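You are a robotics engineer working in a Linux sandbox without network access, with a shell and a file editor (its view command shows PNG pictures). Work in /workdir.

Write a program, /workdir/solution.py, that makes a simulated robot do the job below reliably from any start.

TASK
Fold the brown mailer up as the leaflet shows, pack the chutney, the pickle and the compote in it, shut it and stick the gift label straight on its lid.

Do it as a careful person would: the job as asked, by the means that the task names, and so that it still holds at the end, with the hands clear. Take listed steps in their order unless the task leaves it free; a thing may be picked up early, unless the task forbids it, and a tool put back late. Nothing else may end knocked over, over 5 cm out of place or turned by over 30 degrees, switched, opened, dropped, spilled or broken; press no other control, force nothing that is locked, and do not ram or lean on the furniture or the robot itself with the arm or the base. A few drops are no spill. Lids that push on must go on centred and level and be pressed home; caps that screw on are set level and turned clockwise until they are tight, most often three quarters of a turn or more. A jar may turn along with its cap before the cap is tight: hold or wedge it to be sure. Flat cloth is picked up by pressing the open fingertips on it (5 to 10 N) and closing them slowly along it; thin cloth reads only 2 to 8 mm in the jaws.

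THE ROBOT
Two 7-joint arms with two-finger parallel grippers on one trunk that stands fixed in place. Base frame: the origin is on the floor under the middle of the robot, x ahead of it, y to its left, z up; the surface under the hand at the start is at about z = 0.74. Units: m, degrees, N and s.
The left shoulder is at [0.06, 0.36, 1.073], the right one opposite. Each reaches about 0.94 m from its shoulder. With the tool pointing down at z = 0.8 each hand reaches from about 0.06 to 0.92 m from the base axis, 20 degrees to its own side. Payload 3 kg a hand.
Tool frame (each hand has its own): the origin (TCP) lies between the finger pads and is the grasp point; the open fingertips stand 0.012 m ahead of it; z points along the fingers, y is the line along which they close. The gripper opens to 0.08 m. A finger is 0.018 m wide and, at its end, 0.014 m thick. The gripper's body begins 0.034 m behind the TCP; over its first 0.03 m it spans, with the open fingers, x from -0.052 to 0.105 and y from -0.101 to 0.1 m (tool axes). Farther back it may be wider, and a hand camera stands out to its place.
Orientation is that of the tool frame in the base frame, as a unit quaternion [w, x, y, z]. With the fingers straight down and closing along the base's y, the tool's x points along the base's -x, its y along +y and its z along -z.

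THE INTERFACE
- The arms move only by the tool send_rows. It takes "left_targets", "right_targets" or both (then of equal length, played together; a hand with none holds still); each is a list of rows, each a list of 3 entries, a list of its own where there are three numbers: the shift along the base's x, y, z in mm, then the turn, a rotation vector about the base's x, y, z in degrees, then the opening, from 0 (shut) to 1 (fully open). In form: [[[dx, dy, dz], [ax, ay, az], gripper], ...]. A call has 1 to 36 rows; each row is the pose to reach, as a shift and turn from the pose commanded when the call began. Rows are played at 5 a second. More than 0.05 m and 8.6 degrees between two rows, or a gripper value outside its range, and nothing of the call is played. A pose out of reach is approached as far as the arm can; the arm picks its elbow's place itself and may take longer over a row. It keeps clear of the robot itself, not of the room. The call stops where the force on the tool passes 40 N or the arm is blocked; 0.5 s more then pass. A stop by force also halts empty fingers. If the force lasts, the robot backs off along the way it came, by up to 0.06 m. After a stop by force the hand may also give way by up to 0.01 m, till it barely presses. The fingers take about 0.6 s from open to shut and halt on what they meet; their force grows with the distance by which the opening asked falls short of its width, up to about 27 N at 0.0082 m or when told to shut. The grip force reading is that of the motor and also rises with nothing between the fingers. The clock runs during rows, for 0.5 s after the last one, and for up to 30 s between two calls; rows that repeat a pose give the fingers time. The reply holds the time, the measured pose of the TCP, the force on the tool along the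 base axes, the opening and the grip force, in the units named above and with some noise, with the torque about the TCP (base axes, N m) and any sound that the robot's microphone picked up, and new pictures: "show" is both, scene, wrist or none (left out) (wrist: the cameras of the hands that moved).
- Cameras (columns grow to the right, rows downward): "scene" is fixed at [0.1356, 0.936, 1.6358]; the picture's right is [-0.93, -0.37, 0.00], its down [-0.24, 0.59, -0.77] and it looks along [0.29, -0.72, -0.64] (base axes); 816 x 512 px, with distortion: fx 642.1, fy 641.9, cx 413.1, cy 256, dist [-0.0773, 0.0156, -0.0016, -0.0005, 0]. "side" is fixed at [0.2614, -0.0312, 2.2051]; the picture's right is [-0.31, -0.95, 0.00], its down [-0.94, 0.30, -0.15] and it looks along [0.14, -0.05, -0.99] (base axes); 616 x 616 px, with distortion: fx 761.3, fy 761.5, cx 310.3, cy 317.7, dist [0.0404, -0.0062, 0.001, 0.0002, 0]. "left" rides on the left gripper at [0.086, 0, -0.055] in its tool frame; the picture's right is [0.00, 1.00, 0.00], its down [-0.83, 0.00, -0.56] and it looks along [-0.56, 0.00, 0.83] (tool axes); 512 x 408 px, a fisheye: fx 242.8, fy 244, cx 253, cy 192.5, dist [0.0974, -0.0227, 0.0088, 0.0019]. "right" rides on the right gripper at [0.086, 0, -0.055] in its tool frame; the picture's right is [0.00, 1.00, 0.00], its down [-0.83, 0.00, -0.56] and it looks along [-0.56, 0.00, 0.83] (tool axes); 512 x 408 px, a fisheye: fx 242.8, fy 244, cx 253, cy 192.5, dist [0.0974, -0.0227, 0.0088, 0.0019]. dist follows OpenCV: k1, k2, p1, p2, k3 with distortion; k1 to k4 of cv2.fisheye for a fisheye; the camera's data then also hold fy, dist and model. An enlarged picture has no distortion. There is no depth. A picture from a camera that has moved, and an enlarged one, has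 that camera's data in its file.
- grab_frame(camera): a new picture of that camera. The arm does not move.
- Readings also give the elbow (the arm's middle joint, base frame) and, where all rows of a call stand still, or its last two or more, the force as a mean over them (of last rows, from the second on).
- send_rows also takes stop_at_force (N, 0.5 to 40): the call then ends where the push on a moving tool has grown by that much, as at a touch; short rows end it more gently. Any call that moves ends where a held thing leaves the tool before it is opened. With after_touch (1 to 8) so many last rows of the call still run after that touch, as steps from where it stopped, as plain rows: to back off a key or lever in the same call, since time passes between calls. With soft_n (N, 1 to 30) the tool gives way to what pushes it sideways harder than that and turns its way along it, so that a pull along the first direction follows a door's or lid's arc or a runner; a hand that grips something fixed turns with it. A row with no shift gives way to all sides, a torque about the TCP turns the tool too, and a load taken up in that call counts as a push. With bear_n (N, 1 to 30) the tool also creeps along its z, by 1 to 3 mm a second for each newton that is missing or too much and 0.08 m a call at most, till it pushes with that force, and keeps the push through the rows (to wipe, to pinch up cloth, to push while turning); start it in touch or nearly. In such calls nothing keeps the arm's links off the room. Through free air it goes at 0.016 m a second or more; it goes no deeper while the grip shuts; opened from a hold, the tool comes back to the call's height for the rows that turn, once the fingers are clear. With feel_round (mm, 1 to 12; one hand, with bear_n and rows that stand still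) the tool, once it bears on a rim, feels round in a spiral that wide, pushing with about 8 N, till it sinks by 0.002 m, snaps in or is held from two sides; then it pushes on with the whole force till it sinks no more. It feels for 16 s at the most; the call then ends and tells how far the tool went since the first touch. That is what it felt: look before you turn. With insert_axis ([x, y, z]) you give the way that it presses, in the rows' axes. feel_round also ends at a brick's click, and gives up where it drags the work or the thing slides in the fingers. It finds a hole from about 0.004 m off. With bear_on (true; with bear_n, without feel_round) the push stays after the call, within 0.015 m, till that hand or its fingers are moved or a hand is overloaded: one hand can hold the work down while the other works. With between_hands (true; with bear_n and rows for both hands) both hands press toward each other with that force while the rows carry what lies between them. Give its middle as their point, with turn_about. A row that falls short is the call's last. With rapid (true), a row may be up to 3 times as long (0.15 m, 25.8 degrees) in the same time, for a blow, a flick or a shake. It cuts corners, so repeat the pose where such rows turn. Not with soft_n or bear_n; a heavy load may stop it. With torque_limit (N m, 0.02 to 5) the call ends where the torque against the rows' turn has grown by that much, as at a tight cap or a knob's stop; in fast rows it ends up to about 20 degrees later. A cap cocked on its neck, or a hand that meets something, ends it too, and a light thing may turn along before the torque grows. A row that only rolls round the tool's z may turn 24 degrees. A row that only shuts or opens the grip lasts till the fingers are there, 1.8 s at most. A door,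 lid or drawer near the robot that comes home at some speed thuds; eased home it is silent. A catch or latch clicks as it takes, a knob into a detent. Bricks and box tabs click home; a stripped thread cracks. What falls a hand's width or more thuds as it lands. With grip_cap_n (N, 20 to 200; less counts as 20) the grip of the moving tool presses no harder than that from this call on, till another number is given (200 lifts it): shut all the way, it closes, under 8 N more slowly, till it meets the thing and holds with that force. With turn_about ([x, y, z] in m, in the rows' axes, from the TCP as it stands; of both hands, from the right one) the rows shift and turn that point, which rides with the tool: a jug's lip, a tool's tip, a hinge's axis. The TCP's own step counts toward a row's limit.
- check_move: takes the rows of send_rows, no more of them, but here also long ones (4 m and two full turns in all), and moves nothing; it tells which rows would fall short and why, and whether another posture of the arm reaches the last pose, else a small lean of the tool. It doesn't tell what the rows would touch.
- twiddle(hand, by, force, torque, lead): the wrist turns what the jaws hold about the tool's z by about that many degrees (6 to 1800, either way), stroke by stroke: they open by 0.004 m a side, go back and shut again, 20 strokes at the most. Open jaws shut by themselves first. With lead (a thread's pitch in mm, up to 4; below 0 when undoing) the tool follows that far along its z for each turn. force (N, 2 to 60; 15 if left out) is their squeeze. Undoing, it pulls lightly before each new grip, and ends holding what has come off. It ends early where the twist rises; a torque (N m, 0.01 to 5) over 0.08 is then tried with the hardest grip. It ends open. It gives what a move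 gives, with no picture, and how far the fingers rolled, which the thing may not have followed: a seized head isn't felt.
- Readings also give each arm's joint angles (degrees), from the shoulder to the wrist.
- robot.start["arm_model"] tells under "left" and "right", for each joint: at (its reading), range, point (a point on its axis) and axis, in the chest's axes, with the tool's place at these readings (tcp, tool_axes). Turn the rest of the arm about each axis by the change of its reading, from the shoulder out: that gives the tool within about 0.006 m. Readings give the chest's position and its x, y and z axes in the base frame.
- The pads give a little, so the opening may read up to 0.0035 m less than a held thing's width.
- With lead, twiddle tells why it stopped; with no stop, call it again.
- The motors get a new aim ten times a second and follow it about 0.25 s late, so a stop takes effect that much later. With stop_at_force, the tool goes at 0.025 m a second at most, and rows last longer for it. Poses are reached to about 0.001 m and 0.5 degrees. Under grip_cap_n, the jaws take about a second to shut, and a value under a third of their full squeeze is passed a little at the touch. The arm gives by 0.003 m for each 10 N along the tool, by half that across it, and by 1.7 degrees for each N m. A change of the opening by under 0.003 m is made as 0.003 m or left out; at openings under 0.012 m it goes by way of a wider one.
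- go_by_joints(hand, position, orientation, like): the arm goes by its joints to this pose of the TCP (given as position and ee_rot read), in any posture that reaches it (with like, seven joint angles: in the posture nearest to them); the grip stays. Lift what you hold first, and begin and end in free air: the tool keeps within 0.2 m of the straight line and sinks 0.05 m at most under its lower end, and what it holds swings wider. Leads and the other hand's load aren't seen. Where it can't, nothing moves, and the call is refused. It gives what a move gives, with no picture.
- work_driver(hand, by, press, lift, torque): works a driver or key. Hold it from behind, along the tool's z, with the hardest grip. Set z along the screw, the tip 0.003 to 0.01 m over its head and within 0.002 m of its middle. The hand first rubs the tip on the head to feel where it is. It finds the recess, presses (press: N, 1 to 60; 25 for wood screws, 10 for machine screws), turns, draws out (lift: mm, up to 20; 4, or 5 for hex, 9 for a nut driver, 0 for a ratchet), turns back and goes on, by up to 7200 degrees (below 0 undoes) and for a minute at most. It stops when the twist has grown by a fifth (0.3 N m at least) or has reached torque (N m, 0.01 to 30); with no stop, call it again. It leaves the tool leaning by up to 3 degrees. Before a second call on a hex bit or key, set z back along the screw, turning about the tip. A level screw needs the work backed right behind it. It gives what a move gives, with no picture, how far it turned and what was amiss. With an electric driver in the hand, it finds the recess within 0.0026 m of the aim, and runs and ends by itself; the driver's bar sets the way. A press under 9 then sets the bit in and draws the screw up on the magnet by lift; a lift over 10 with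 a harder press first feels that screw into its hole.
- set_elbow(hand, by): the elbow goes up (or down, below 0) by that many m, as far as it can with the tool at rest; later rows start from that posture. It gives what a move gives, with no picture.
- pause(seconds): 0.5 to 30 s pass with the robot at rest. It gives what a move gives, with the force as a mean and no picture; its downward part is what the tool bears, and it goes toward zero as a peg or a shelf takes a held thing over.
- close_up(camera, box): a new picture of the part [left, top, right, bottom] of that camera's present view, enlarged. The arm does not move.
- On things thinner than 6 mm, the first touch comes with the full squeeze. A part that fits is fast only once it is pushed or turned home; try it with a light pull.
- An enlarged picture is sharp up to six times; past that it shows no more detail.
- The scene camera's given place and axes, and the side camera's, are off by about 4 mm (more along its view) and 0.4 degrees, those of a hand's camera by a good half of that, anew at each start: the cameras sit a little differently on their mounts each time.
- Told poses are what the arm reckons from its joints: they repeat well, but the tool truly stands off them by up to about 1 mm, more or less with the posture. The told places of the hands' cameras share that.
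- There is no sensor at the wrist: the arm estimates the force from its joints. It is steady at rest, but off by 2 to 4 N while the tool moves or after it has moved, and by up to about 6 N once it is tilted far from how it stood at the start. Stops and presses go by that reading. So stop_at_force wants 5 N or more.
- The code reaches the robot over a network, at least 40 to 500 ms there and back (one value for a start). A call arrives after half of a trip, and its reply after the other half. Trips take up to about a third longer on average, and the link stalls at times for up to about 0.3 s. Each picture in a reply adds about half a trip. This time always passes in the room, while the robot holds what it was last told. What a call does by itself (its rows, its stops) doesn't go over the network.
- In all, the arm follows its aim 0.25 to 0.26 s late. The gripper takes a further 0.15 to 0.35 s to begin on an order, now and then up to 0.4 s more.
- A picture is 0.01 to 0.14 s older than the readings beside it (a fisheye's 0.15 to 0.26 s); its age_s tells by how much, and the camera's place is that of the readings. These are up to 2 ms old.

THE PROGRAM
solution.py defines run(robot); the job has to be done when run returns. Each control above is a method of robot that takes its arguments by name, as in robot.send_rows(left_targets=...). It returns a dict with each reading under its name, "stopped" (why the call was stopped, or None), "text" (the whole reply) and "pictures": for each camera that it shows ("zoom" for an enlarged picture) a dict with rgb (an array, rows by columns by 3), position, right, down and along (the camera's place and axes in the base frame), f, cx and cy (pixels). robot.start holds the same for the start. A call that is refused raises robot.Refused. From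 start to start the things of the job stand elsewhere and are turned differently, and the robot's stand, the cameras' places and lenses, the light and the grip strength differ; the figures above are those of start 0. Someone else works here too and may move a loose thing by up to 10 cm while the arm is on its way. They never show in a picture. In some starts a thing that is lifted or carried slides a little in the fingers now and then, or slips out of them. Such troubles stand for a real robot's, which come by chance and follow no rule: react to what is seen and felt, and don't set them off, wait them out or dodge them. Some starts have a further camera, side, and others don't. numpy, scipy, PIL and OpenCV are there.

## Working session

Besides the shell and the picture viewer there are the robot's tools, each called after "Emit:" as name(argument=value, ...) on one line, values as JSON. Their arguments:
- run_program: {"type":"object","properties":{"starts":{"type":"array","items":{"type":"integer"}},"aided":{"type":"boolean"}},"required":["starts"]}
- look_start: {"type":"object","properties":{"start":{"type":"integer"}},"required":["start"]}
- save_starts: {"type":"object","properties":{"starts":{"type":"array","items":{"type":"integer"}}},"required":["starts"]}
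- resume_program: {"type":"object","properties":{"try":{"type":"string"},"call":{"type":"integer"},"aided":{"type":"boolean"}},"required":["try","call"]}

Start 0 reads:
time_s: 0.0
left_position: [0.5423, 0.1638, 1.0262]
left_ee_rot: [0.001, 0.0, 1.0, 0.0]
left_contact_force: [0.0, 0.0, 0.0]
left_torque: [0.0, 0.0, 0.0]
left_opening: 0.08
left_grasp_force: 0.1
left_joint angles: [17.0, -1.8, 5.1, 127.7, 0.2, 54.0, 22.0]
left_elbow: [0.127, 0.3318, 1.391]
right_position: [0.5645, -0.2854, 1.0325]
right_ee_rot: [0.0, -0.001, 1.0, -0.001]
right_contact_force: [0.0, 0.0, 0.0]
right_torque: [0.0, 0.0, 0.0]
right_opening: 0.08
right_grasp_force: 0.0
right_joint angles: [5.4, -3.9, 3.0, 129.1, 0.2, 54.8, 8.2]
right_elbow: [0.12, -0.35, 1.3939]
chest position: [-0.0, 0.0, 1.0731]
chest axes: [[1.0, -0.0002, 0.0], [0.0002, 1.0, 0.0], [0.0, 0.0, 1.0]]
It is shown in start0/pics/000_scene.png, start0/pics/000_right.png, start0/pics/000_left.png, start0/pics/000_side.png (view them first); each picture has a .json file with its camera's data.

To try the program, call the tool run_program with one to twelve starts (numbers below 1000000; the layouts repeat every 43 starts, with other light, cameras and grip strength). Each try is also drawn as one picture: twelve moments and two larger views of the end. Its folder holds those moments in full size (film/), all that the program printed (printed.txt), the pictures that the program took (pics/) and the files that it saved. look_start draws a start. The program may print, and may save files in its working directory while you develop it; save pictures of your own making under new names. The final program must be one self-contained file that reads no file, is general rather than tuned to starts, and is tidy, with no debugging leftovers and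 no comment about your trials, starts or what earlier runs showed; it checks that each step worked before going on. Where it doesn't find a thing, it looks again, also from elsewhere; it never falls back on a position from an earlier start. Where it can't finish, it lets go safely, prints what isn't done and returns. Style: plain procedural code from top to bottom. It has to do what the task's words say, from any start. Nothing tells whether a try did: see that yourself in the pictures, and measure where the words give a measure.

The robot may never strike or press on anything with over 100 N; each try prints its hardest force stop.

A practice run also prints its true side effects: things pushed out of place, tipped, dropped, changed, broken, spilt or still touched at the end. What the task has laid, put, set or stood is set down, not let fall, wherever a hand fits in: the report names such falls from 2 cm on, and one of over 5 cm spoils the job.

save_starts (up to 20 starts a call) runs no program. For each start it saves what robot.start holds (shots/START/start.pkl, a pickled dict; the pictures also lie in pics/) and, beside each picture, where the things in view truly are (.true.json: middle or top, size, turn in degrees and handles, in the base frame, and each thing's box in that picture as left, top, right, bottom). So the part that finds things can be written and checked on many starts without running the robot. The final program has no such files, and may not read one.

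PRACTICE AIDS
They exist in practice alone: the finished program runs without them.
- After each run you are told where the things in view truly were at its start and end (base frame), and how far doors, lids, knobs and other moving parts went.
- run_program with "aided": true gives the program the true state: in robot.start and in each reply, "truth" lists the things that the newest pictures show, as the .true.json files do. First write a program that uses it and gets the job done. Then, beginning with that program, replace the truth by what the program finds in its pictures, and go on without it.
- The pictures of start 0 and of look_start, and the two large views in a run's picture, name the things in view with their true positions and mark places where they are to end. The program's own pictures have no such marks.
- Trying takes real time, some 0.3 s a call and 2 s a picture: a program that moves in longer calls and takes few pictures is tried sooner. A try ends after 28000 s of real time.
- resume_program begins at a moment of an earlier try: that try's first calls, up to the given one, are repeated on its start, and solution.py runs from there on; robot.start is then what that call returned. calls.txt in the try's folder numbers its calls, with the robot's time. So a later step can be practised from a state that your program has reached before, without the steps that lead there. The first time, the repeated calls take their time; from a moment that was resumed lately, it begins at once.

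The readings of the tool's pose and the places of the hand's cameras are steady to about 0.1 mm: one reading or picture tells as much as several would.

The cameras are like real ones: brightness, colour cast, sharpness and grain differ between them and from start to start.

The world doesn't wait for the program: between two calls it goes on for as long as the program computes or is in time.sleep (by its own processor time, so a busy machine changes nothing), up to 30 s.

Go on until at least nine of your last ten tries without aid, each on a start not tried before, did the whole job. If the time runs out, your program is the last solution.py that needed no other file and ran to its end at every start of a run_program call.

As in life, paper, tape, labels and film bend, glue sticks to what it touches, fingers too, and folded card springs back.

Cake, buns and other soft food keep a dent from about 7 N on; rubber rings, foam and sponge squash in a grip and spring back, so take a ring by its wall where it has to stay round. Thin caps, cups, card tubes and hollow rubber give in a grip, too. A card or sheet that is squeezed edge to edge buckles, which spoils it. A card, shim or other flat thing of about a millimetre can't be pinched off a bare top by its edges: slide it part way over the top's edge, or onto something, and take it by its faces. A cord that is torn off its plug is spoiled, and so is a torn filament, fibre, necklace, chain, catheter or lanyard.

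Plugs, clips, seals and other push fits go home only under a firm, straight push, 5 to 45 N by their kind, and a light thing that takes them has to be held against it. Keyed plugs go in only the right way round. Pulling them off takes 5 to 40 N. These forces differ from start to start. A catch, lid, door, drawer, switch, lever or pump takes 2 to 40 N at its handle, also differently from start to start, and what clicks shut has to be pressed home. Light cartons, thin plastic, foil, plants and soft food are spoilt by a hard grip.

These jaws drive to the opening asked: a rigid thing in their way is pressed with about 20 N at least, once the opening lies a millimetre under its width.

```bash
cd /workdir; ls -laR . | head -60; nproc; free -g; python3 --version; pip list 2>/dev/null
```

```text
.:
total 16
drwxr-xr-x  4 agent agent 4096 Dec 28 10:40 .
drwxr-xr-x 22 root  root  4096 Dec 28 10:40 ..
drwxr-xr-x  2 agent agent 4096 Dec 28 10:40 pics
drwxr-xr-x  3 agent agent 4096 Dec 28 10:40 start0

./pics:
total 8
drwxr-xr-x 2 agent agent 4096 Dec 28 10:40 .
drwxr-xr-x 4 agent agent 4096 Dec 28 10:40 ..

./start0:
total 12
drwxr-xr-x 3 agent agent 4096 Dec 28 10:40 .
drwxr-xr-x 4 agent agent 4096 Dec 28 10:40 ..
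drwxr-xr-x 2 agent agent 4096 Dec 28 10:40 pics

./start0/pics:
total 1560
drwxr-xr-x 2 agent agent   4096 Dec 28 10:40 .
drwxr-xr-x 3 agent agent   4096 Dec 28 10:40 ..
-rw-r--r-- 1 agent agent    273 Jan  1  1970 000_left.json
-rw-r--r-- 1 agent agent 279679 Jan  1  1970 000_left.png
-rw-r--r-- 1 agent agent    274 Jan  1  1970 000_right.json
-rw-r--r-- 1 agent agent 268687 Jan  1  1970 000_right.png
-rw-r--r-- 1 agent agent    278 Jan  1  1970 000_scene.json
-rw-r--r-- 1 agent agent 531471 Jan  1  1970 000_scene.png
-rw-r--r-- 1 agent agent    276 Jan  1  1970 000_side.json
-rw-r--r-- 1 agent agent 485629 Jan  1  1970 000_side.png
2
               total        used        free      shared  buff/cache   available
Mem:               3           0           3           0           0           3
Swap:              0           0           0
Python 3.13.15
```

View /workdir/start0/pics/000_scene.png

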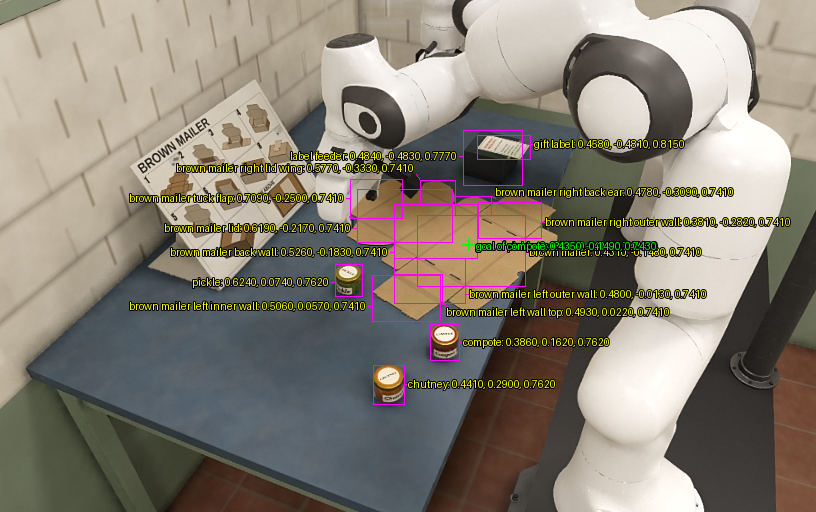

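View /workdir/start0/pics/000_side.png

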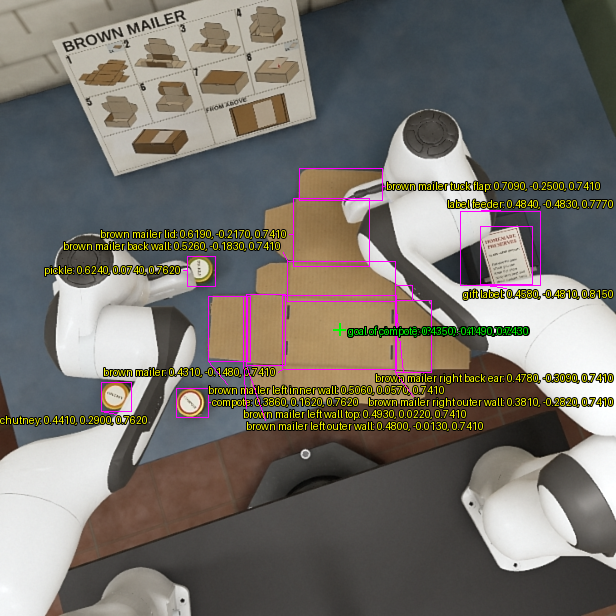

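View /workdir/start0/pics/000_left.png

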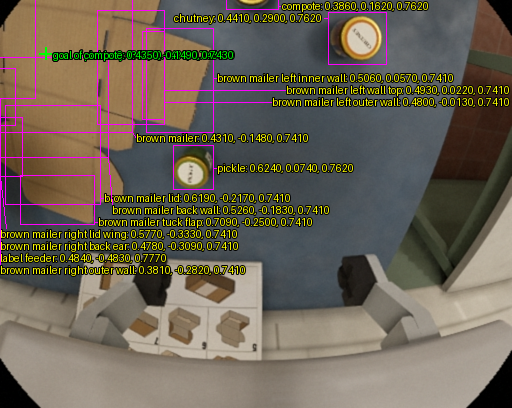

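View /workdir/start0/pics/000_right.png

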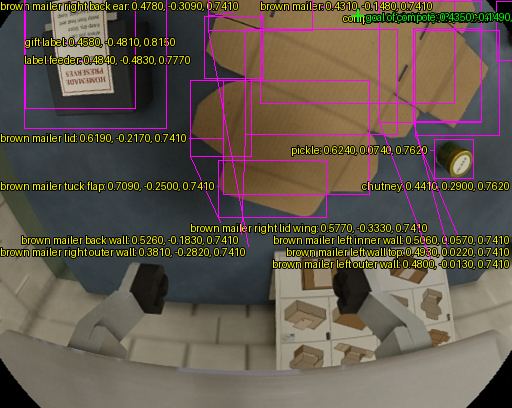

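Emit:
save_starts(starts=[0,1,2,3,4,5,6,7,8,9,10,11,12,13,14,15,16,17,18,19])

```text
shots/0: start.pkl, pics/000_scene.true.json, pics/000_right.true.json, pics/000_left.true.json, pics/000_side.true.json
shots/1: start.pkl, pics/000_scene.true.json, pics/000_right.true.json, pics/000_left.true.json, pics/000_side.true.json
shots/2: start.pkl, pics/000_scene.true.json, pics/000_right.true.json, pics/000_left.true.json, pics/000_side.true.json
shots/3: start.pkl, pics/000_scene.true.json, pics/000_right.true.json, pics/000_left.true.json, pics/000_side.true.json
shots/4: start.pkl, pics/000_scene.true.json, pics/000_right.true.json, pics/000_left.true.json, pics/000_side.true.json
shots/5: start.pkl, pics/000_scene.true.json, pics/000_right.true.json, pics/000_left.true.json, pics/000_side.true.json
shots/6: start.pkl, pics/000_scene.true.json, pics/000_right.true.json, pics/000_left.true.json, pics/000_side.true.json
shots/7: start.pkl, pics/000_scene.true.json, pics/000_right.true.json, pics/000_left.true.json, pics/000_side.true.json
shots/8: start.pkl, pics/000_scene.true.json, pics/000_right.true.json, pics/000_left.true.json, pics/000_side.true.json
shots/9: start.pkl, pics/000_scene.true.json, pics/000_right.true.json, pics/000_left.true.json, pics/000_side.true.json
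shots/10: start.pkl, pics/000_scene.true.json, pics/000_right.true.json, pics/000_left.true.json, pics/000_side.true.json
shots/11: start.pkl, pics/000_scene.true.json, pics/000_right.true.json, pics/000_left.true.json, pics/000_side.true.json
shots/12: start.pkl, pics/000_scene.true.json, pics/000_right.true.json, pics/000_left.true.json, pics/000_side.true.json
shots/13: start.pkl, pics/000_scene.true.json, pics/000_right.true.json, pics/000_left.true.json, pics/000_side.true.json
shots/14: start.pkl, pics/000_scene.true.json, pics/000_right.true.json, pics/000_left.true.json, pics/000_side.true.json
shots/15: start.pkl, pics/000_scene.true.json, pics/000_right.true.json, pics/000_left.true.json, pics/000_side.true.json
shots/16: start.pkl, pics/000_scene.true.json, pics/000_right.true.json, pics/000_left.true.json, pics/000_side.true.json
shots/17: start.pkl, pics/000_scene.true.json, pics/000_right.true.json, pics/000_left.true.json, pics/000_side.true.json
shots/18: start.pkl, pics/000_scene.true.json, pics/000_right.true.json, pics/000_left.true.json, pics/000_side.true.json
shots/19: start.pkl, pics/000_scene.true.json, pics/000_right.true.json, pics/000_left.true.json, pics/000_side.true.json
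```

```bash
cd /workdir; cat start0/pics/*.json; python3 -c "
import numpy, scipy, PIL, cv2
print(numpy.__version__, scipy.__version__, PIL.__version__, cv2.__version__)
"; python3 -c "import matplotlib; print(matplotlib.__version__)"; python3 -c "import mujoco; print(mujoco.__version__)"; ls shots shots/0 shots/0/*
```

```text
{"position": [0.4572, 0.1647, 1.0792], "right": [0.0009, 1.0, -0.0008], "down": [0.8259, -0.0002, 0.5638], "along": [0.5638, -0.0011, -0.8259], "f": 242.8, "cx": 253.0, "cy": 192.5, "fy": 244.0, "dist": [0.0974, -0.0227, 0.0088, 0.0019], "model": "fisheye", "age_s": 0.184}{"position": [0.4787, -0.2859, 1.0864], "right": [-0.0013, 1.0, -0.0015], "down": [0.8265, 0.0019, 0.5629], "along": [0.5629, -0.0006, -0.8265], "f": 242.8, "cx": 253.0, "cy": 192.5, "fy": 244.0, "dist": [0.0974, -0.0227, 0.0088, 0.0019], "model": "fisheye", "age_s": 0.221}{"position": [0.1356, 0.936, 1.6358], "right": [-0.9287, -0.3709, 0.0], "down": [-0.2366, 0.5924, -0.7701], "along": [0.2856, -0.7152, -0.6379], "f": 642.1, "cx": 413.1, "cy": 256.0, "fy": 641.9, "dist": [-0.0773, 0.0156, -0.0016, -0.0005, 0], "model": "radial", "age_s": 0.016}{"position": [0.2614, -0.0312, 2.2051], "right": [-0.3051, -0.9523, 0.0], "down": [-0.9412, 0.3015, -0.1522], "along": [0.145, -0.0464, -0.9883], "f": 761.3, "cx": 310.3, "cy": 317.7, "fy": 761.5, "dist": [0.0404, -0.0062, 0.001, 0.0002, 0], "model": "radial", "age_s": 0.025}2.3.5 1.16.1 12.3.0 4.12.0
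3.10.0
shots/0/start.pkl

shots:
0
1
10
11
12
13
14
15
16
17
18
19
2
3
4
5
6
7
8
9

shots/0:
pics
start.pkl

shots/0/pics:
000_left.json
000_left.png
000_left.true.json
000_right.json
000_right.png
000_right.true.json
000_scene.json
000_scene.png
000_scene.true.json
000_side.json
000_side.png
000_side.true.jsonTraceback (most recent call last):
  File "<string>", line 1, in <module>
    import matplotlib; print(matplotlib.__version__)
    ^^^^^^^^^^^^^^^^^
ModuleNotFoundError: No module named 'matplotlib'
```

```bash
cd /workdir; cat shots/0/pics/000_side.true.json; echo; python3 -c "
import pickle
s=pickle.load(open('shots/0/start.pkl','rb'))
for k,v in s.items():
    if k=='pictures':
        for c,p in v.items(): print(c,{a:(b.shape if a=='rgb' else b) for a,b in p.items()})
    else: print(k,':',v)
"
```

```text
{"time_s": 0.0, "things": [{"name": "brown mailer", "centre": [0.431, -0.148, 0.741], "size": [0.216, 0.133, 0.003], "yaw": -110.0, "tilt": 0, "foot_top_z": [0.74, 0.743], "box": [282, 295, 396, 369]}, {"name": "chutney", "centre": [0.441, 0.29, 0.762], "size": [0.052, 0.052, 0.045], "yaw": -128.0, "tilt": 0, "foot_top_z": [0.74, 0.785], "box": [101, 382, 131, 411]}, {"name": "brown mailer inside", "top": [0.435, -0.149, 0.743], "size": [0.172, 0.106], "yaw": -110.0}, {"name": "pickle", "centre": [0.624, 0.074, 0.762], "size": [0.052, 0.052, 0.045], "yaw": 168.0, "tilt": 0, "foot_top_z": [0.74, 0.785], "box": [187, 256, 215, 286]}, {"name": "compote", "centre": [0.386, 0.162, 0.762], "size": [0.052, 0.052, 0.045], "yaw": -153.0, "tilt": 0, "foot_top_z": [0.74, 0.785], "box": [176, 388, 208, 417]}, {"name": "gift label", "centre": [0.458, -0.481, 0.815], "size": [0.076, 0.114, 0.0], "yaw": -94.0, "tilt": 0, "foot_top_z": [0.814, 0.816], "box": [480, 226, 532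, 284]}, {"name": "brown mailer right lid wing", "centre": [0.577, -0.333, 0.741], "handles": [[0.581, -0.362, 0.741]], "moves": "turns", "axis": [-0.94, 0.35, 0.0], "pivot": [0.584, -0.307, 0.741], "now": 0.0, "shut_open": [90.0, 0.0]}, {"name": "brown mailer lid", "centre": [0.619, -0.217, 0.741], "moves": "turns", "axis": [-0.35, -0.94, 0.0], "pivot": [0.558, -0.194, 0.741], "now": -0.0, "shut_open": [90.0, 0.0], "box": [293, 198, 369, 266]}, {"name": "brown mailer right back ear", "centre": [0.478, -0.309, 0.741], "handles": [[0.466, -0.33, 0.741]], "moves": "turns", "axis": [-0.94, 0.35, 0.0], "pivot": [0.49, -0.281, 0.741], "now": 0.0, "shut_open": [90.0, 0.0], "box": [395, 285, 412, 300]}, {"name": "brown mailer left inner wall", "centre": [0.506, 0.057, 0.741], "handles": [[0.515, 0.082, 0.741]], "moves": "turns", "axis": [0.94, -0.35, 0.0], "pivot": [0.495, 0.025, 0.741], "now": 0.0, "shut_open": [90.0, 0.0], "box": [208, 296, 247, 361]}, {"name": "brown mailer back wall", "centre": [0.526, -0.183, 0.741], "moves": "turns", "axis": [-0.35, -0.94, 0.0], "pivot": [0.493, -0.171, 0.741], "now": -0.0, "shut_open": [90.0, 0.0], "box": [287, 261, 395, 301]}, {"name": "brown mailer left wall top", "centre": [0.493, 0.022, 0.741], "moves": "turns", "axis": [0.94, -0.35, 0.0], "pivot": [0.492, 0.019, 0.741], "now": 0.0, "shut_open": [90.0, 0.0], "box": [243, 296, 250, 361]}, {"name": "brown mailer tuck flap", "centre": [0.709, -0.25, 0.741], "handles": [[0.73, -0.258, 0.741]], "moves": "turns", "axis": [-0.35, -0.94, 0.0], "pivot": [0.68, -0.239, 0.741], "now": -0.0, "shut_open": [90.0, 0.0], "box": [299, 168, 382, 200]}, {"name": "label feeder", "centre": [0.484, -0.483, 0.777], "size": [0.12, 0.118, 0.075], "yaw": -94.0, "tilt": 0, "foot_top_z": [0.74, 0.815], "box": [460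, 211, 540, 285]}, {"name": "brown mailer left outer wall", "centre": [0.48, -0.013, 0.741], "moves": "turns", "axis": [0.94, -0.35, 0.0], "pivot": [0.468, -0.046, 0.741], "now": 0.0, "shut_open": [90.0, 0.0], "box": [246, 294, 285, 365]}, {"name": "brown mailer right outer wall", "centre": [0.381, -0.282, 0.741], "moves": "turns", "axis": [-0.94, 0.35, 0.0], "pivot": [0.393, -0.249, 0.741], "now": 0.0, "shut_open": [90.0, 0.0], "box": [395, 300, 431, 372]}]}
stopped : None
text : time_s: 0.0
left_position: [0.5423, 0.1638, 1.0262]
left_ee_rot: [0.001, 0.0, 1.0, 0.0]
left_contact_force: [0.0, 0.0, 0.0]
left_torque: [0.0, 0.0, 0.0]
left_opening: 0.08
left_grasp_force: 0.1
left_joint angles: [17.0, -1.8, 5.1, 127.7, 0.2, 54.0, 22.0]
left_elbow: [0.127, 0.3318, 1.391]
right_position: [0.5645, -0.2854, 1.0325]
right_ee_rot: [0.0, -0.001, 1.0, -0.001]
right_contact_force: [0.0, 0.0, 0.0]
right_torque: [0.0, 0.0, 0.0]
right_opening: 0.08
right_grasp_force: 0.0
right_joint angles: [5.4, -3.9, 3.0, 129.1, 0.2, 54.8, 8.2]
right_elbow: [0.12, -0.35, 1.3939]
chest position: [-0.0, 0.0, 1.0731]
chest axes: [[1.0, -0.0002, 0.0], [0.0002, 1.0, 0.0], [0.0, 0.0, 1.0]]
time_s : 0.0
left_position : [0.5423, 0.1638, 1.0262]
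left_ee_rot : [0.001, 0.0, 1.0, 0.0]
left_contact_force : [0.0, 0.0, 0.0]
left_torque : [0.0, 0.0, 0.0]
left_opening : 0.08
left_grasp_force : 0.1
left_joint angles : [17.0, -1.8, 5.1, 127.7, 0.2, 54.0, 22.0]
left_elbow : [0.127, 0.3318, 1.391]
right_position : [0.5645, -0.2854, 1.0325]
right_ee_rot : [0.0, -0.001, 1.0, -0.001]
right_contact_force : [0.0, 0.0, 0.0]
right_torque : [0.0, 0.0, 0.0]
right_opening : 0.08
right_grasp_force : 0.0
right_joint angles : [5.4, -3.9, 3.0, 129.1, 0.2, 54.8, 8.2]
right_elbow : [0.12, -0.35, 1.3939]
chest position : [-0.0, 0.0, 1.0731]
chest axes : [[1.0, -0.0002, 0.0], [0.0002, 1.0, 0.0], [0.0, 0.0, 1.0]]
scene {'position': array([0.1356, 0.936 , 1.6358]), 'right': array([-0.9287, -0.3709,  0.    ]), 'down': array([-0.2366,  0.5924, -0.7701]), 'along': array([ 0.2856, -0.7152, -0.6379]), 'f': 642.1, 'cx': 413.1, 'cy': 256.0, 'fy': 641.9, 'dist': array([-0.0773,  0.0156, -0.0016, -0.0005,  0.    ]), 'model': 'radial', 'age_s': 0.016, 'rgb': (512, 816, 3)}
right {'position': array([ 0.4787, -0.2859,  1.0864]), 'right': array([-0.0013,  1.    , -0.0015]), 'down': array([0.8265, 0.0019, 0.5629]), 'along': array([ 5.629e-01, -6.000e-04, -8.265e-01]), 'f': 242.8, 'cx': 253.0, 'cy': 192.5, 'fy': 244.0, 'dist': array([ 0.0974, -0.0227,  0.0088,  0.0019]), 'model': 'fisheye', 'age_s': 0.221, 'rgb': (408, 512, 3)}
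left {'position': array([0.4572, 0.1647, 1.0792]), 'right': array([ 9.e-04,  1.e+00, -8.e-04]), 'down': array([ 8.259e-01, -2.000e-04,  5.638e-01]), 'along': array([ 0.5638, -0.0011, -0.8259]), 'f': 242.8, 'cx': 253.0, 'cy': 192.5, 'fy': 244.0, 'dist': array([ 0.0974, -0.0227,  0.0088,  0.0019]), 'model': 'fisheye', 'age_s': 0.184, 'rgb': (408, 512, 3)}
side {'position': array([ 0.2614, -0.0312,  2.2051]), 'right': array([-0.3051, -0.9523,  0.    ]), 'down': array([-0.9412,  0.3015, -0.1522]), 'along': array([ 0.145 , -0.0464, -0.9883]), 'f': 761.3, 'cx': 310.3, 'cy': 317.7, 'fy': 761.5, 'dist': array([ 0.0404, -0.0062,  0.001 ,  0.0002,  0.    ]), 'model': 'radial', 'age_s': 0.025, 'rgb': (616, 616, 3)}
arm_model : {'left': {'at': [16.96, -1.77, 5.12, 127.67, 0.19, 54.03, 21.95], 'range': [[-164.0, 164.0], [-99.0, 99.0], [-164.0, 164.0], [6.0, 174.0], [-164.0, 164.0], [-33.0, 179.0], [-209.0, 119.0]], 'point': [[0.06, 0.36, 0.0], [0.06, 0.36, 0.0], [0.0507, 0.3628, 0.3159], [0.1271, 0.3318, 0.3184], [0.4603, 0.1971, 0.16], [0.4603, 0.1971, 0.16], [0.542, 0.1641, 0.0531]], 'axis': [[0.0, 0.0, -1.0], [0.2918, 0.9565, 0.0], [0.0295, -0.009, -0.9995], [0.376, 0.9266, 0.0028], [-0.7512, 0.303, 0.5865], [0.3742, 0.9273, 0.0001], [-0.0011, 0.0003, 1.0]], 'slides': [False, False, False, False, False, False, False], 'tcp': [0.5421, 0.1641, -0.0469], 'tool_axes': [[-1.0, 0.0004, -0.0011], [0.0004, 1.0, -0.0003], [0.0011, -0.0003, -1.0]]}, 'right': {'at': [5.45, -3.88, 2.98, 129.12, 0.18, 54.78, 8.2], 'range': [[-164.0, 164.0], [-99.0, 99.0], [-164.0, 164.0], [6.0, 174.0], [-164.0, 164.0], [-33.0, 179.0], [-209.0, 119.0]], 'point': [[0.06, -0.36, 0.0], [0.06, -0.36, 0.0], [0.0387, -0.362, 0.3153], [0.1201, -0.35, 0.3209], [0.4775, -0.2976, 0.1667], [0.4775, -0.2976, 0.1667], [0.5646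, -0.2849, 0.0596]], 'axis': [[0.0, 0.0, 1.0], [-0.0949, 0.9955, 0.0], [-0.0674, -0.0064, 0.9977], [-0.1465, 0.9892, -0.0035], [0.8082, 0.1176, -0.577], [-0.1447, 0.9895, -0.0009], [-0.0002, -0.0009, -1.0]], 'slides': [False, False, False, False, False, False, False], 'tcp': [0.5646, -0.285, -0.0404], 'tool_axes': [[-1.0, -0.002, 0.0002], [-0.002, 1.0, -0.0009], [-0.0002, -0.0009, -1.0]]}}
```

Emit:
save_starts(starts=[20,21,22,23,24,25,26,27,28,29,30,31,32,33,34,35,36,37,38,39])

```text
shots/20: start.pkl, pics/000_scene.true.json, pics/000_right.true.json, pics/000_left.true.json, pics/000_side.true.json
shots/21: start.pkl, pics/000_scene.true.json, pics/000_right.true.json, pics/000_left.true.json, pics/000_side.true.json
shots/22: start.pkl, pics/000_scene.true.json, pics/000_right.true.json, pics/000_left.true.json, pics/000_side.true.json
shots/23: start.pkl, pics/000_scene.true.json, pics/000_right.true.json, pics/000_left.true.json, pics/000_side.true.json
shots/24: start.pkl, pics/000_scene.true.json, pics/000_right.true.json, pics/000_left.true.json, pics/000_side.true.json
shots/25: start.pkl, pics/000_scene.true.json, pics/000_right.true.json, pics/000_left.true.json, pics/000_side.true.json
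shots/26: start.pkl, pics/000_scene.true.json, pics/000_right.true.json, pics/000_left.true.json, pics/000_side.true.json
shots/27: start.pkl, pics/000_scene.true.json, pics/000_right.true.json, pics/000_left.true.json, pics/000_side.true.json
shots/28: start.pkl, pics/000_scene.true.json, pics/000_right.true.json, pics/000_left.true.json, pics/000_side.true.json
shots/29: start.pkl, pics/000_scene.true.json, pics/000_right.true.json, pics/000_left.true.json, pics/000_side.true.json
shots/30: start.pkl, pics/000_scene.true.json, pics/000_right.true.json, pics/000_left.true.json, pics/000_side.true.json
shots/31: start.pkl, pics/000_scene.true.json, pics/000_right.true.json, pics/000_left.true.json, pics/000_side.true.json
shots/32: start.pkl, pics/000_scene.true.json, pics/000_right.true.json, pics/000_left.true.json, pics/000_side.true.json
shots/33: start.pkl, pics/000_scene.true.json, pics/000_right.true.json, pics/000_left.true.json, pics/000_side.true.json
shots/34: start.pkl, pics/000_scene.true.json, pics/000_right.true.json, pics/000_left.true.json, pics/000_side.true.json
shots/35: start.pkl, pics/000_scene.true.json, pics/000_right.true.json, pics/000_left.true.json, pics/000_side.true.json
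shots/36: start.pkl, pics/000_scene.true.json, pics/000_right.true.json, pics/000_left.true.json, pics/000_side.true.json
shots/37: start.pkl, pics/000_scene.true.json, pics/000_right.true.json, pics/000_left.true.json, pics/000_side.true.json
shots/38: start.pkl, pics/000_scene.true.json, pics/000_right.true.json, pics/000_left.true.json, pics/000_side.true.json
shots/39: start.pkl, pics/000_scene.true.json, pics/000_right.true.json, pics/000_left.true.json, pics/000_side.true.json
```

Emit:
save_starts(starts=[40,41,42,43,44,45])

```text
shots/40: start.pkl, pics/000_scene.true.json, pics/000_right.true.json, pics/000_left.true.json, pics/000_side.true.json
shots/41: start.pkl, pics/000_scene.true.json, pics/000_right.true.json, pics/000_left.true.json, pics/000_side.true.json
shots/42: start.pkl, pics/000_scene.true.json, pics/000_right.true.json, pics/000_left.true.json, pics/000_side.true.json
shots/43: start.pkl, pics/000_scene.true.json, pics/000_right.true.json, pics/000_left.true.json, pics/000_side.true.json
shots/44: start.pkl, pics/000_scene.true.json, pics/000_right.true.json, pics/000_left.true.json, pics/000_side.true.json
shots/45: start.pkl, pics/000_scene.true.json, pics/000_right.true.json, pics/000_left.true.json, pics/000_side.true.json
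```

```bash
cd /workdir; mkdir -p tools view; cat > tools/truth.py <<'E'
import json,glob,pickle
def truth(s):
    d={}
    for f in glob.glob(f'/workdir/shots/{s}/pics/*.true.json'):
        for t in json.load(open(f))['things']: d.setdefault(t['name'],t)
    return d
def start(s): return pickle.load(open(f'/workdir/shots/{s}/start.pkl','rb'))
E
python3 - <<'E'
import sys; sys.path.insert(0,'tools')
from truth import *
names=set()
for s in range(46):
    d=truth(s); st=start(s); names|=set(d)
    m=d['brown mailer']
    f=lambda n: (d[n]['centre'][:2] if n in d else None)
    print(s,'side' in st['pictures'],m['centre'],m['size'],m['yaw'],'| ch',f('chutney'),'pi',f('pickle'),'co',f('compote'),d.get('compote',{}).get('size'),'| lab',d.get('gift label',{}).get('centre'),d.get('gift label',{}).get('yaw'),d.get('gift label',{}).get('size'))
print(sorted(names))
for s in range(0,46,3):
    st=start(s); print(s, st['pictures']['scene']['position'], st['pictures'].get('side',{}).get('position'), st['left_position'], st['right_position'], st['chest position'], st['arm_model']['left']['point'][0])
E
```

```text
0 True [0.431, -0.148, 0.741] [0.216, 0.133, 0.003] -110.0 | ch [0.441, 0.29] pi [0.624, 0.074] co [0.386, 0.162] [0.052, 0.052, 0.045] | lab [0.458, -0.481, 0.815] -94.0 [0.076, 0.114, 0.0]
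1 True [0.453, -0.102, 0.741] [0.216, 0.133, 0.003] -84.0 | ch [0.616, 0.124] pi [0.603, 0.241] co [0.764, 0.135] [0.052, 0.052, 0.045] | lab [0.705, -0.357, 0.815] -72.0 [0.076, 0.114, 0.0]
2 True [0.429, 0.069, 0.741] [0.216, 0.133, 0.003] -71.0 | ch [0.397, 0.364] pi [0.693, 0.316] co [0.548, 0.376] [0.052, 0.052, 0.045] | lab [0.435, -0.367, 0.815] -70.0 [0.076, 0.114, 0.0]
3 True [0.506, -0.067, 0.741] [0.216, 0.133, 0.003] -56.0 | ch [0.628, 0.22] pi [0.466, 0.347] co [0.797, 0.183] [0.052, 0.052, 0.045] | lab [0.698, -0.33, 0.815] -81.0 [0.076, 0.114, 0.0]
4 True [0.453, -0.19, 0.741] [0.216, 0.133, 0.003] -69.0 | ch [0.414, 0.269] pi [0.596, 0.181] co [0.581, 0.092] [0.052, 0.052, 0.045] | lab [0.663, -0.473, 0.815] -57.0 [0.076, 0.114, 0.0]
5 True [0.416, -0.031, 0.741] [0.216, 0.133, 0.003] -98.0 | ch [0.6, 0.178] pi [0.714, 0.156] co [0.379, 0.396] [0.052, 0.052, 0.045] | lab [0.602, -0.409, 0.815] -122.0 [0.076, 0.114, 0.0]
6 True [0.485, 0.149, 0.741] [0.216, 0.133, 0.003] -113.0 | ch [0.751, 0.31] pi [0.423, 0.399] co [0.659, 0.317] [0.052, 0.052, 0.045] | lab [0.535, -0.333, 0.815] -61.0 [0.076, 0.114, 0.0]
7 True [0.427, -0.15, 0.741] [0.216, 0.133, 0.003] -69.0 | ch [0.427, 0.172] pi [0.774, 0.03] co [0.381, 0.291] [0.052, 0.052, 0.045] | lab [0.484, -0.5, 0.815] -71.0 [0.076, 0.114, 0.0]
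8 True [0.527, -0.015, 0.741] [0.216, 0.133, 0.003] -96.0 | ch [0.416, 0.233] pi [0.799, 0.279] co [0.631, 0.278] [0.052, 0.052, 0.045] | lab [0.663, -0.291, 0.815] -122.0 [0.076, 0.114, 0.0]
9 True [0.377, -0.046, 0.741] [0.216, 0.133, 0.003] -75.0 | ch [0.461, 0.264] pi [0.499, 0.395] co [0.719, 0.133] [0.052, 0.052, 0.045] | lab [0.633, -0.328, 0.815] -101.0 [0.076, 0.114, 0.0]
10 True [0.464, 0.03, 0.741] [0.216, 0.133, 0.003] -100.0 | ch [0.591, 0.376] pi [0.458, 0.348] co [0.377, 0.419] [0.052, 0.052, 0.045] | lab [0.6, -0.333, 0.815] -80.0 [0.076, 0.114, 0.0]
11 True [0.522, 0.047, 0.741] [0.216, 0.133, 0.003] -105.0 | ch [0.723, 0.395] pi [0.623, 0.314] co [0.717, 0.213] [0.052, 0.052, 0.045] | lab [0.608, -0.358, 0.815] -111.0 [0.076, 0.114, 0.0]
12 True [0.461, -0.05, 0.741] [0.216, 0.133, 0.003] -81.0 | ch [0.749, 0.117] pi [0.563, 0.342] co [0.644, 0.242] [0.052, 0.052, 0.045] | lab [0.583, -0.459, 0.815] -76.0 [0.076, 0.114, 0.0]
13 True [0.495, -0.06, 0.741] [0.216, 0.133, 0.003] -115.0 | ch [0.494, 0.365] pi [0.671, 0.213] co [0.76, 0.221] [0.052, 0.052, 0.045] | lab [0.683, -0.342, 0.815] -119.0 [0.076, 0.114, 0.0]
14 True [0.409, 0.019, 0.741] [0.216, 0.133, 0.003] -72.0 | ch [0.639, 0.266] pi [0.476, 0.35] co [0.356, 0.326] [0.052, 0.052, 0.045] | lab [0.509, -0.304, 0.815] -124.0 [0.076, 0.114, 0.0]
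15 True [0.522, -0.123, 0.741] [0.216, 0.133, 0.003] -67.0 | ch [0.382, 0.266] pi [0.566, 0.194] co [0.675, 0.153] [0.052, 0.052, 0.045] | lab [0.626, -0.436, 0.815] -126.0 [0.076, 0.114, 0.0]
16 True [0.378, -0.093, 0.741] [0.216, 0.133, 0.003] -101.0 | ch [0.329, 0.218] pi [0.525, 0.09] co [0.624, 0.234] [0.052, 0.052, 0.045] | lab [0.658, -0.447, 0.815] -75.0 [0.076, 0.114, 0.0]
17 True [0.394, 0.037, 0.741] [0.216, 0.133, 0.003] -83.0 | ch [0.452, 0.383] pi [0.338, 0.344] co [0.619, 0.35] [0.052, 0.052, 0.045] | lab [0.649, -0.197, 0.815] -56.0 [0.076, 0.114, 0.0]
18 True [0.538, -0.155, 0.741] [0.216, 0.133, 0.003] -96.0 | ch [0.487, 0.249] pi [0.574, 0.173] co [0.697, 0.089] [0.052, 0.052, 0.045] | lab [0.603, -0.486, 0.815] -72.0 [0.076, 0.114, 0.0]
19 True [0.48, 0.062, 0.741] [0.216, 0.133, 0.003] -88.0 | ch [0.431, 0.378] pi [0.79, 0.25] co [0.635, 0.305] [0.052, 0.052, 0.045] | lab [0.763, -0.293, 0.815] -78.0 [0.076, 0.114, 0.0]
20 True [0.396, 0.033, 0.741] [0.216, 0.133, 0.003] -91.0 | ch [0.334, 0.341] pi [0.546, 0.314] co [0.637, 0.379] [0.052, 0.052, 0.045] | lab [0.5, -0.28, 0.815] -82.0 [0.076, 0.114, 0.0]
21 True [0.48, -0.053, 0.741] [0.216, 0.133, 0.003] -85.0 | ch [0.507, 0.311] pi [0.633, 0.313] co [0.698, 0.182] [0.052, 0.052, 0.045] | lab [0.69, -0.319, 0.815] -90.0 [0.076, 0.114, 0.0]
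22 True [0.417, -0.013, 0.741] [0.216, 0.133, 0.003] -95.0 | ch [0.339, 0.35] pi [0.31, 0.259] co [0.572, 0.323] [0.052, 0.052, 0.045] | lab [0.519, -0.395, 0.815] -51.0 [0.076, 0.114, 0.0]
23 True [0.462, -0.092, 0.741] [0.216, 0.133, 0.003] -101.0 | ch [0.485, 0.23] pi [0.677, 0.186] co [0.386, 0.281] [0.052, 0.052, 0.045] | lab [0.693, -0.358, 0.815] -122.0 [0.076, 0.114, 0.0]
24 True [0.372, -0.148, 0.741] [0.216, 0.133, 0.003] -104.0 | ch [0.37, 0.239] pi [0.511, 0.231] co [0.315, 0.078] [0.052, 0.052, 0.045] | lab [0.578, -0.42, 0.815] -64.0 [0.076, 0.114, 0.0]
25 True [0.44, -0.019, 0.741] [0.216, 0.133, 0.003] -121.0 | ch [0.509, 0.255] pi [0.701, 0.192] co [0.409, 0.283] [0.052, 0.052, 0.045] | lab [0.558, -0.47, 0.815] -71.0 [0.076, 0.114, 0.0]
26 True [0.485, -0.004, 0.741] [0.216, 0.133, 0.003] -100.0 | ch [0.645, 0.257] pi [0.607, 0.418] co [0.446, 0.345] [0.052, 0.052, 0.045] | lab [0.711, -0.304, 0.815] -78.0 [0.076, 0.114, 0.0]
27 True [0.475, -0.078, 0.741] [0.216, 0.133, 0.003] -90.0 | ch [0.361, 0.209] pi [0.619, 0.216] co [0.414, 0.321] [0.052, 0.052, 0.045] | lab [0.705, -0.345, 0.815] -115.0 [0.076, 0.114, 0.0]
28 True [0.456, -0.024, 0.741] [0.216, 0.133, 0.003] -116.0 | ch [0.666, 0.274] pi [0.336, 0.211] co [0.658, 0.132] [0.052, 0.052, 0.045] | lab [0.673, -0.348, 0.815] -129.0 [0.076, 0.114, 0.0]
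29 True [0.514, 0.015, 0.741] [0.216, 0.133, 0.003] -94.0 | ch [0.437, 0.376] pi [0.57, 0.355] co [0.664, 0.258] [0.052, 0.052, 0.045] | lab [0.757, -0.349, 0.815] -102.0 [0.076, 0.114, 0.0]
30 True [0.521, -0.065, 0.741] [0.216, 0.133, 0.003] -110.0 | ch [0.454, 0.236] pi [0.559, 0.243] co [0.804, 0.139] [0.052, 0.052, 0.045] | lab [0.71, -0.456, 0.815] -115.0 [0.076, 0.114, 0.0]
31 True [0.465, -0.1, 0.741] [0.216, 0.133, 0.003] -100.0 | ch [0.654, 0.191] pi [0.375, 0.314] co [0.609, 0.32] [0.052, 0.052, 0.045] | lab [0.422, -0.424, 0.815] -98.0 [0.076, 0.114, 0.0]
32 True [0.403, 0.001, 0.741] [0.216, 0.133, 0.003] -77.0 | ch [0.404, 0.335] pi [0.55, 0.321] co [0.662, 0.293] [0.052, 0.052, 0.045] | lab [0.604, -0.302, 0.815] -100.0 [0.076, 0.114, 0.0]
33 True [0.388, 0.074, 0.741] [0.216, 0.133, 0.003] -96.0 | ch [0.561, 0.222] pi [0.333, 0.402] co [0.577, 0.329] [0.052, 0.052, 0.045] | lab [0.487, -0.341, 0.815] -63.0 [0.076, 0.114, 0.0]
34 True [0.423, -0.053, 0.741] [0.216, 0.133, 0.003] -82.0 | ch [0.399, 0.23] pi [0.618, 0.228] co [0.443, 0.306] [0.052, 0.052, 0.045] | lab [0.643, -0.432, 0.815] -125.0 [0.076, 0.114, 0.0]
35 True [0.566, -0.125, 0.741] [0.216, 0.133, 0.003] -126.0 | ch [0.436, 0.218] pi [0.571, 0.211] co [0.66, 0.201] [0.052, 0.052, 0.045] | lab [0.661, -0.456, 0.815] -119.0 [0.076, 0.114, 0.0]
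36 True [0.482, -0.032, 0.741] [0.216, 0.133, 0.003] -115.0 | ch [0.46, 0.279] pi [0.58, 0.298] co [0.676, 0.214] [0.052, 0.052, 0.045] | lab [0.678, -0.351, 0.815] -112.0 [0.076, 0.114, 0.0]
37 True [0.365, 0.042, 0.741] [0.216, 0.133, 0.003] -81.0 | ch [0.476, 0.314] pi [0.572, 0.278] co [0.725, 0.126] [0.052, 0.052, 0.045] | lab [0.436, -0.425, 0.815] -60.0 [0.076, 0.114, 0.0]
38 True [0.429, -0.021, 0.741] [0.216, 0.133, 0.003] -81.0 | ch [0.461, 0.395] pi [0.658, 0.345] co [0.543, 0.298] [0.052, 0.052, 0.045] | lab [0.594, -0.354, 0.815] -83.0 [0.076, 0.114, 0.0]
39 True [0.375, 0.004, 0.741] [0.216, 0.133, 0.003] -86.0 | ch [0.351, 0.335] pi [0.497, 0.372] co [0.583, 0.249] [0.052, 0.052, 0.045] | lab [0.6, -0.307, 0.815] -51.0 [0.076, 0.114, 0.0]
40 True [0.464, -0.079, 0.741] [0.216, 0.133, 0.003] -70.0 | ch [0.343, 0.246] pi [0.569, 0.244] co [0.428, 0.229] [0.052, 0.052, 0.045] | lab [0.516, -0.438, 0.815] -111.0 [0.076, 0.114, 0.0]
41 True [0.555, -0.159, 0.741] [0.216, 0.133, 0.003] -110.0 | ch [0.719, 0.181] pi [0.49, 0.252] co [0.627, 0.17] [0.052, 0.052, 0.045] | lab [0.829, -0.473, 0.815] -125.0 [0.076, 0.114, 0.0]
42 True [0.456, -0.021, 0.741] [0.216, 0.133, 0.003] -107.0 | ch [0.355, 0.181] pi [0.477, 0.326] co [0.605, 0.325] [0.052, 0.052, 0.045] | lab [0.705, -0.343, 0.815] -115.0 [0.076, 0.114, 0.0]
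43 True [0.431, -0.147, 0.741] [0.216, 0.133, 0.003] -110.0 | ch [0.441, 0.29] pi [0.624, 0.074] co [0.386, 0.162] [0.052, 0.052, 0.045] | lab [0.458, -0.481, 0.815] -94.0 [0.076, 0.114, 0.0]
44 True [0.453, -0.102, 0.741] [0.216, 0.133, 0.003] -84.0 | ch [0.616, 0.124] pi [0.603, 0.241] co [0.764, 0.135] [0.052, 0.052, 0.045] | lab [0.705, -0.357, 0.815] -72.0 [0.076, 0.114, 0.0]
45 True [0.429, 0.069, 0.741] [0.216, 0.133, 0.003] -71.0 | ch [0.397, 0.364] pi [0.693, 0.316] co [0.548, 0.376] [0.052, 0.052, 0.045] | lab [0.435, -0.367, 0.815] -70.0 [0.076, 0.114, 0.0]
['brown mailer', 'brown mailer back wall', 'brown mailer front wall', 'brown mailer inside', 'brown mailer left back ear', 'brown mailer left front ear', 'brown mailer left inner wall', 'brown mailer left lid wing', 'brown mailer left outer wall', 'brown mailer left wall top', 'brown mailer lid', 'brown mailer right back ear', 'brown mailer right front ear', 'brown mailer right inner wall', 'brown mailer right lid wing', 'brown mailer right outer wall', 'brown mailer right wall top', 'brown mailer tuck flap', 'chutney', 'compote', 'gift label', 'label feeder', 'leaflet', 'pickle']
0 [0.1356 0.936  1.6358] [ 0.2614 -0.0312  2.2051] [0.5423, 0.1638, 1.0262] [0.5645, -0.2854, 1.0325] [-0.0, 0.0, 1.0731] [0.06, 0.36, 0.0]
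3 [ 0.2861 -0.6193  1.4816] [ 0.4479 -0.0252  1.7948] [0.4921, 0.2699, 0.9845] [0.5312, -0.141, 1.0021] [0.0001, 0.0, 1.073] [0.06, 0.36, 0.0]
6 [0.172  1.4242 1.7361] [ 0.2308 -0.0315  1.7739] [0.4269, 0.3831, 1.0239] [0.528, -0.0878, 0.9758] [-0.0002, -0.0, 1.073] [0.06, 0.36, 0.0]
9 [0.7798 0.5021 1.646 ] [ 0.3175 -0.1949  1.8035] [0.4776, 0.3119, 1.0] [0.629, -0.1433, 0.994] [0.0002, -0.0, 1.073] [0.06, 0.36, 0.0]
12 [ 0.1453 -0.7906  1.3658] [ 0.4525 -0.1765  1.8509] [0.5121, 0.2024, 0.9858] [0.47, -0.2175, 1.0243] [0.0001, -0.0001, 1.0731] [0.06, 0.36, 0.0]
15 [-0.1966  1.2112  1.8101] [ 0.262  -0.1872  1.8653] [0.5136, 0.1409, 1.0323] [0.623, -0.2372, 0.999] [-0.0001, -0.0001, 1.0728] [0.06, 0.36, 0.0]
18 [0.2331 0.8957 1.6696] [ 0.2348 -0.2076  1.8197] [0.5485, 0.147, 1.0288] [0.5941, -0.3677, 1.079] [-0.0001, 0.0001, 1.0729] [0.06, 0.36, 0.0]
21 [0.2104 0.641  1.4031] [ 0.3576 -0.0629  1.774 ] [0.5202, 0.2624, 1.0234] [0.5821, -0.132, 0.9967] [-0.0001, 0.0001, 1.073] [0.06, 0.36, 0.0]
24 [0.1173 0.6398 1.3761] [ 0.2404 -0.1538  1.824 ] [0.5708, 0.1737, 1.0176] [0.4659, -0.2818, 1.0133] [0.0001, -0.0002, 1.0727] [0.06, 0.36, 0.0]
27 [ 0.0565 -0.739   1.3678] [0.1877 0.0842 2.1712] [0.5005, 0.2087, 0.9821] [0.5389, -0.1402, 1.0691] [0.0002, 0.0001, 1.073] [0.06, 0.36, 0.0]
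30 [ 0.1439 -0.7206  1.5423] [ 0.3886 -0.155   1.8594] [0.64, 0.2498, 1.0258] [0.636, -0.2193, 1.0579] [-0.0, -0.0001, 1.0728] [0.06, 0.36, 0.0]
33 [0.8581 0.5216 1.581 ] [ 0.3451 -0.2313  1.7956] [0.457, 0.3051, 1.0571] [0.5771, -0.1374, 1.0028] [-0.0001, -0.0002, 1.0731] [0.06, 0.36, 0.0]
36 [ 0.2387 -0.7388  1.3714] [0.4288 0.055  1.8059] [0.5744, 0.3475, 1.0146] [0.5853, -0.232, 1.0676] [0.0001, -0.0001, 1.073] [0.06, 0.36, 0.0]
39 [ 0.2554 -0.6373  1.5519] [0.0714 0.0285 1.772 ] [0.5181, 0.3336, 1.0729] [0.611, -0.1253, 1.0768] [-0.0002, -0.0001, 1.073] [0.06, 0.36, 0.0]
42 [-0.1587  1.1971  1.9184] [ 0.6881 -0.0596  2.1955] [0.4688, 0.2124, 1.0242] [0.595, -0.1594, 1.0426] [-0.0002, 0.0001, 1.073] [0.06, 0.36, 0.0]
45 [0.0422 0.6862 1.4141] [0.2989 0.0084 1.8512] [0.4636, 0.4149, 1.0034] [0.5773, -0.1074, 0.9859] [-0.0001, 0.0001, 1.0728] [0.06, 0.36, 0.0]
```

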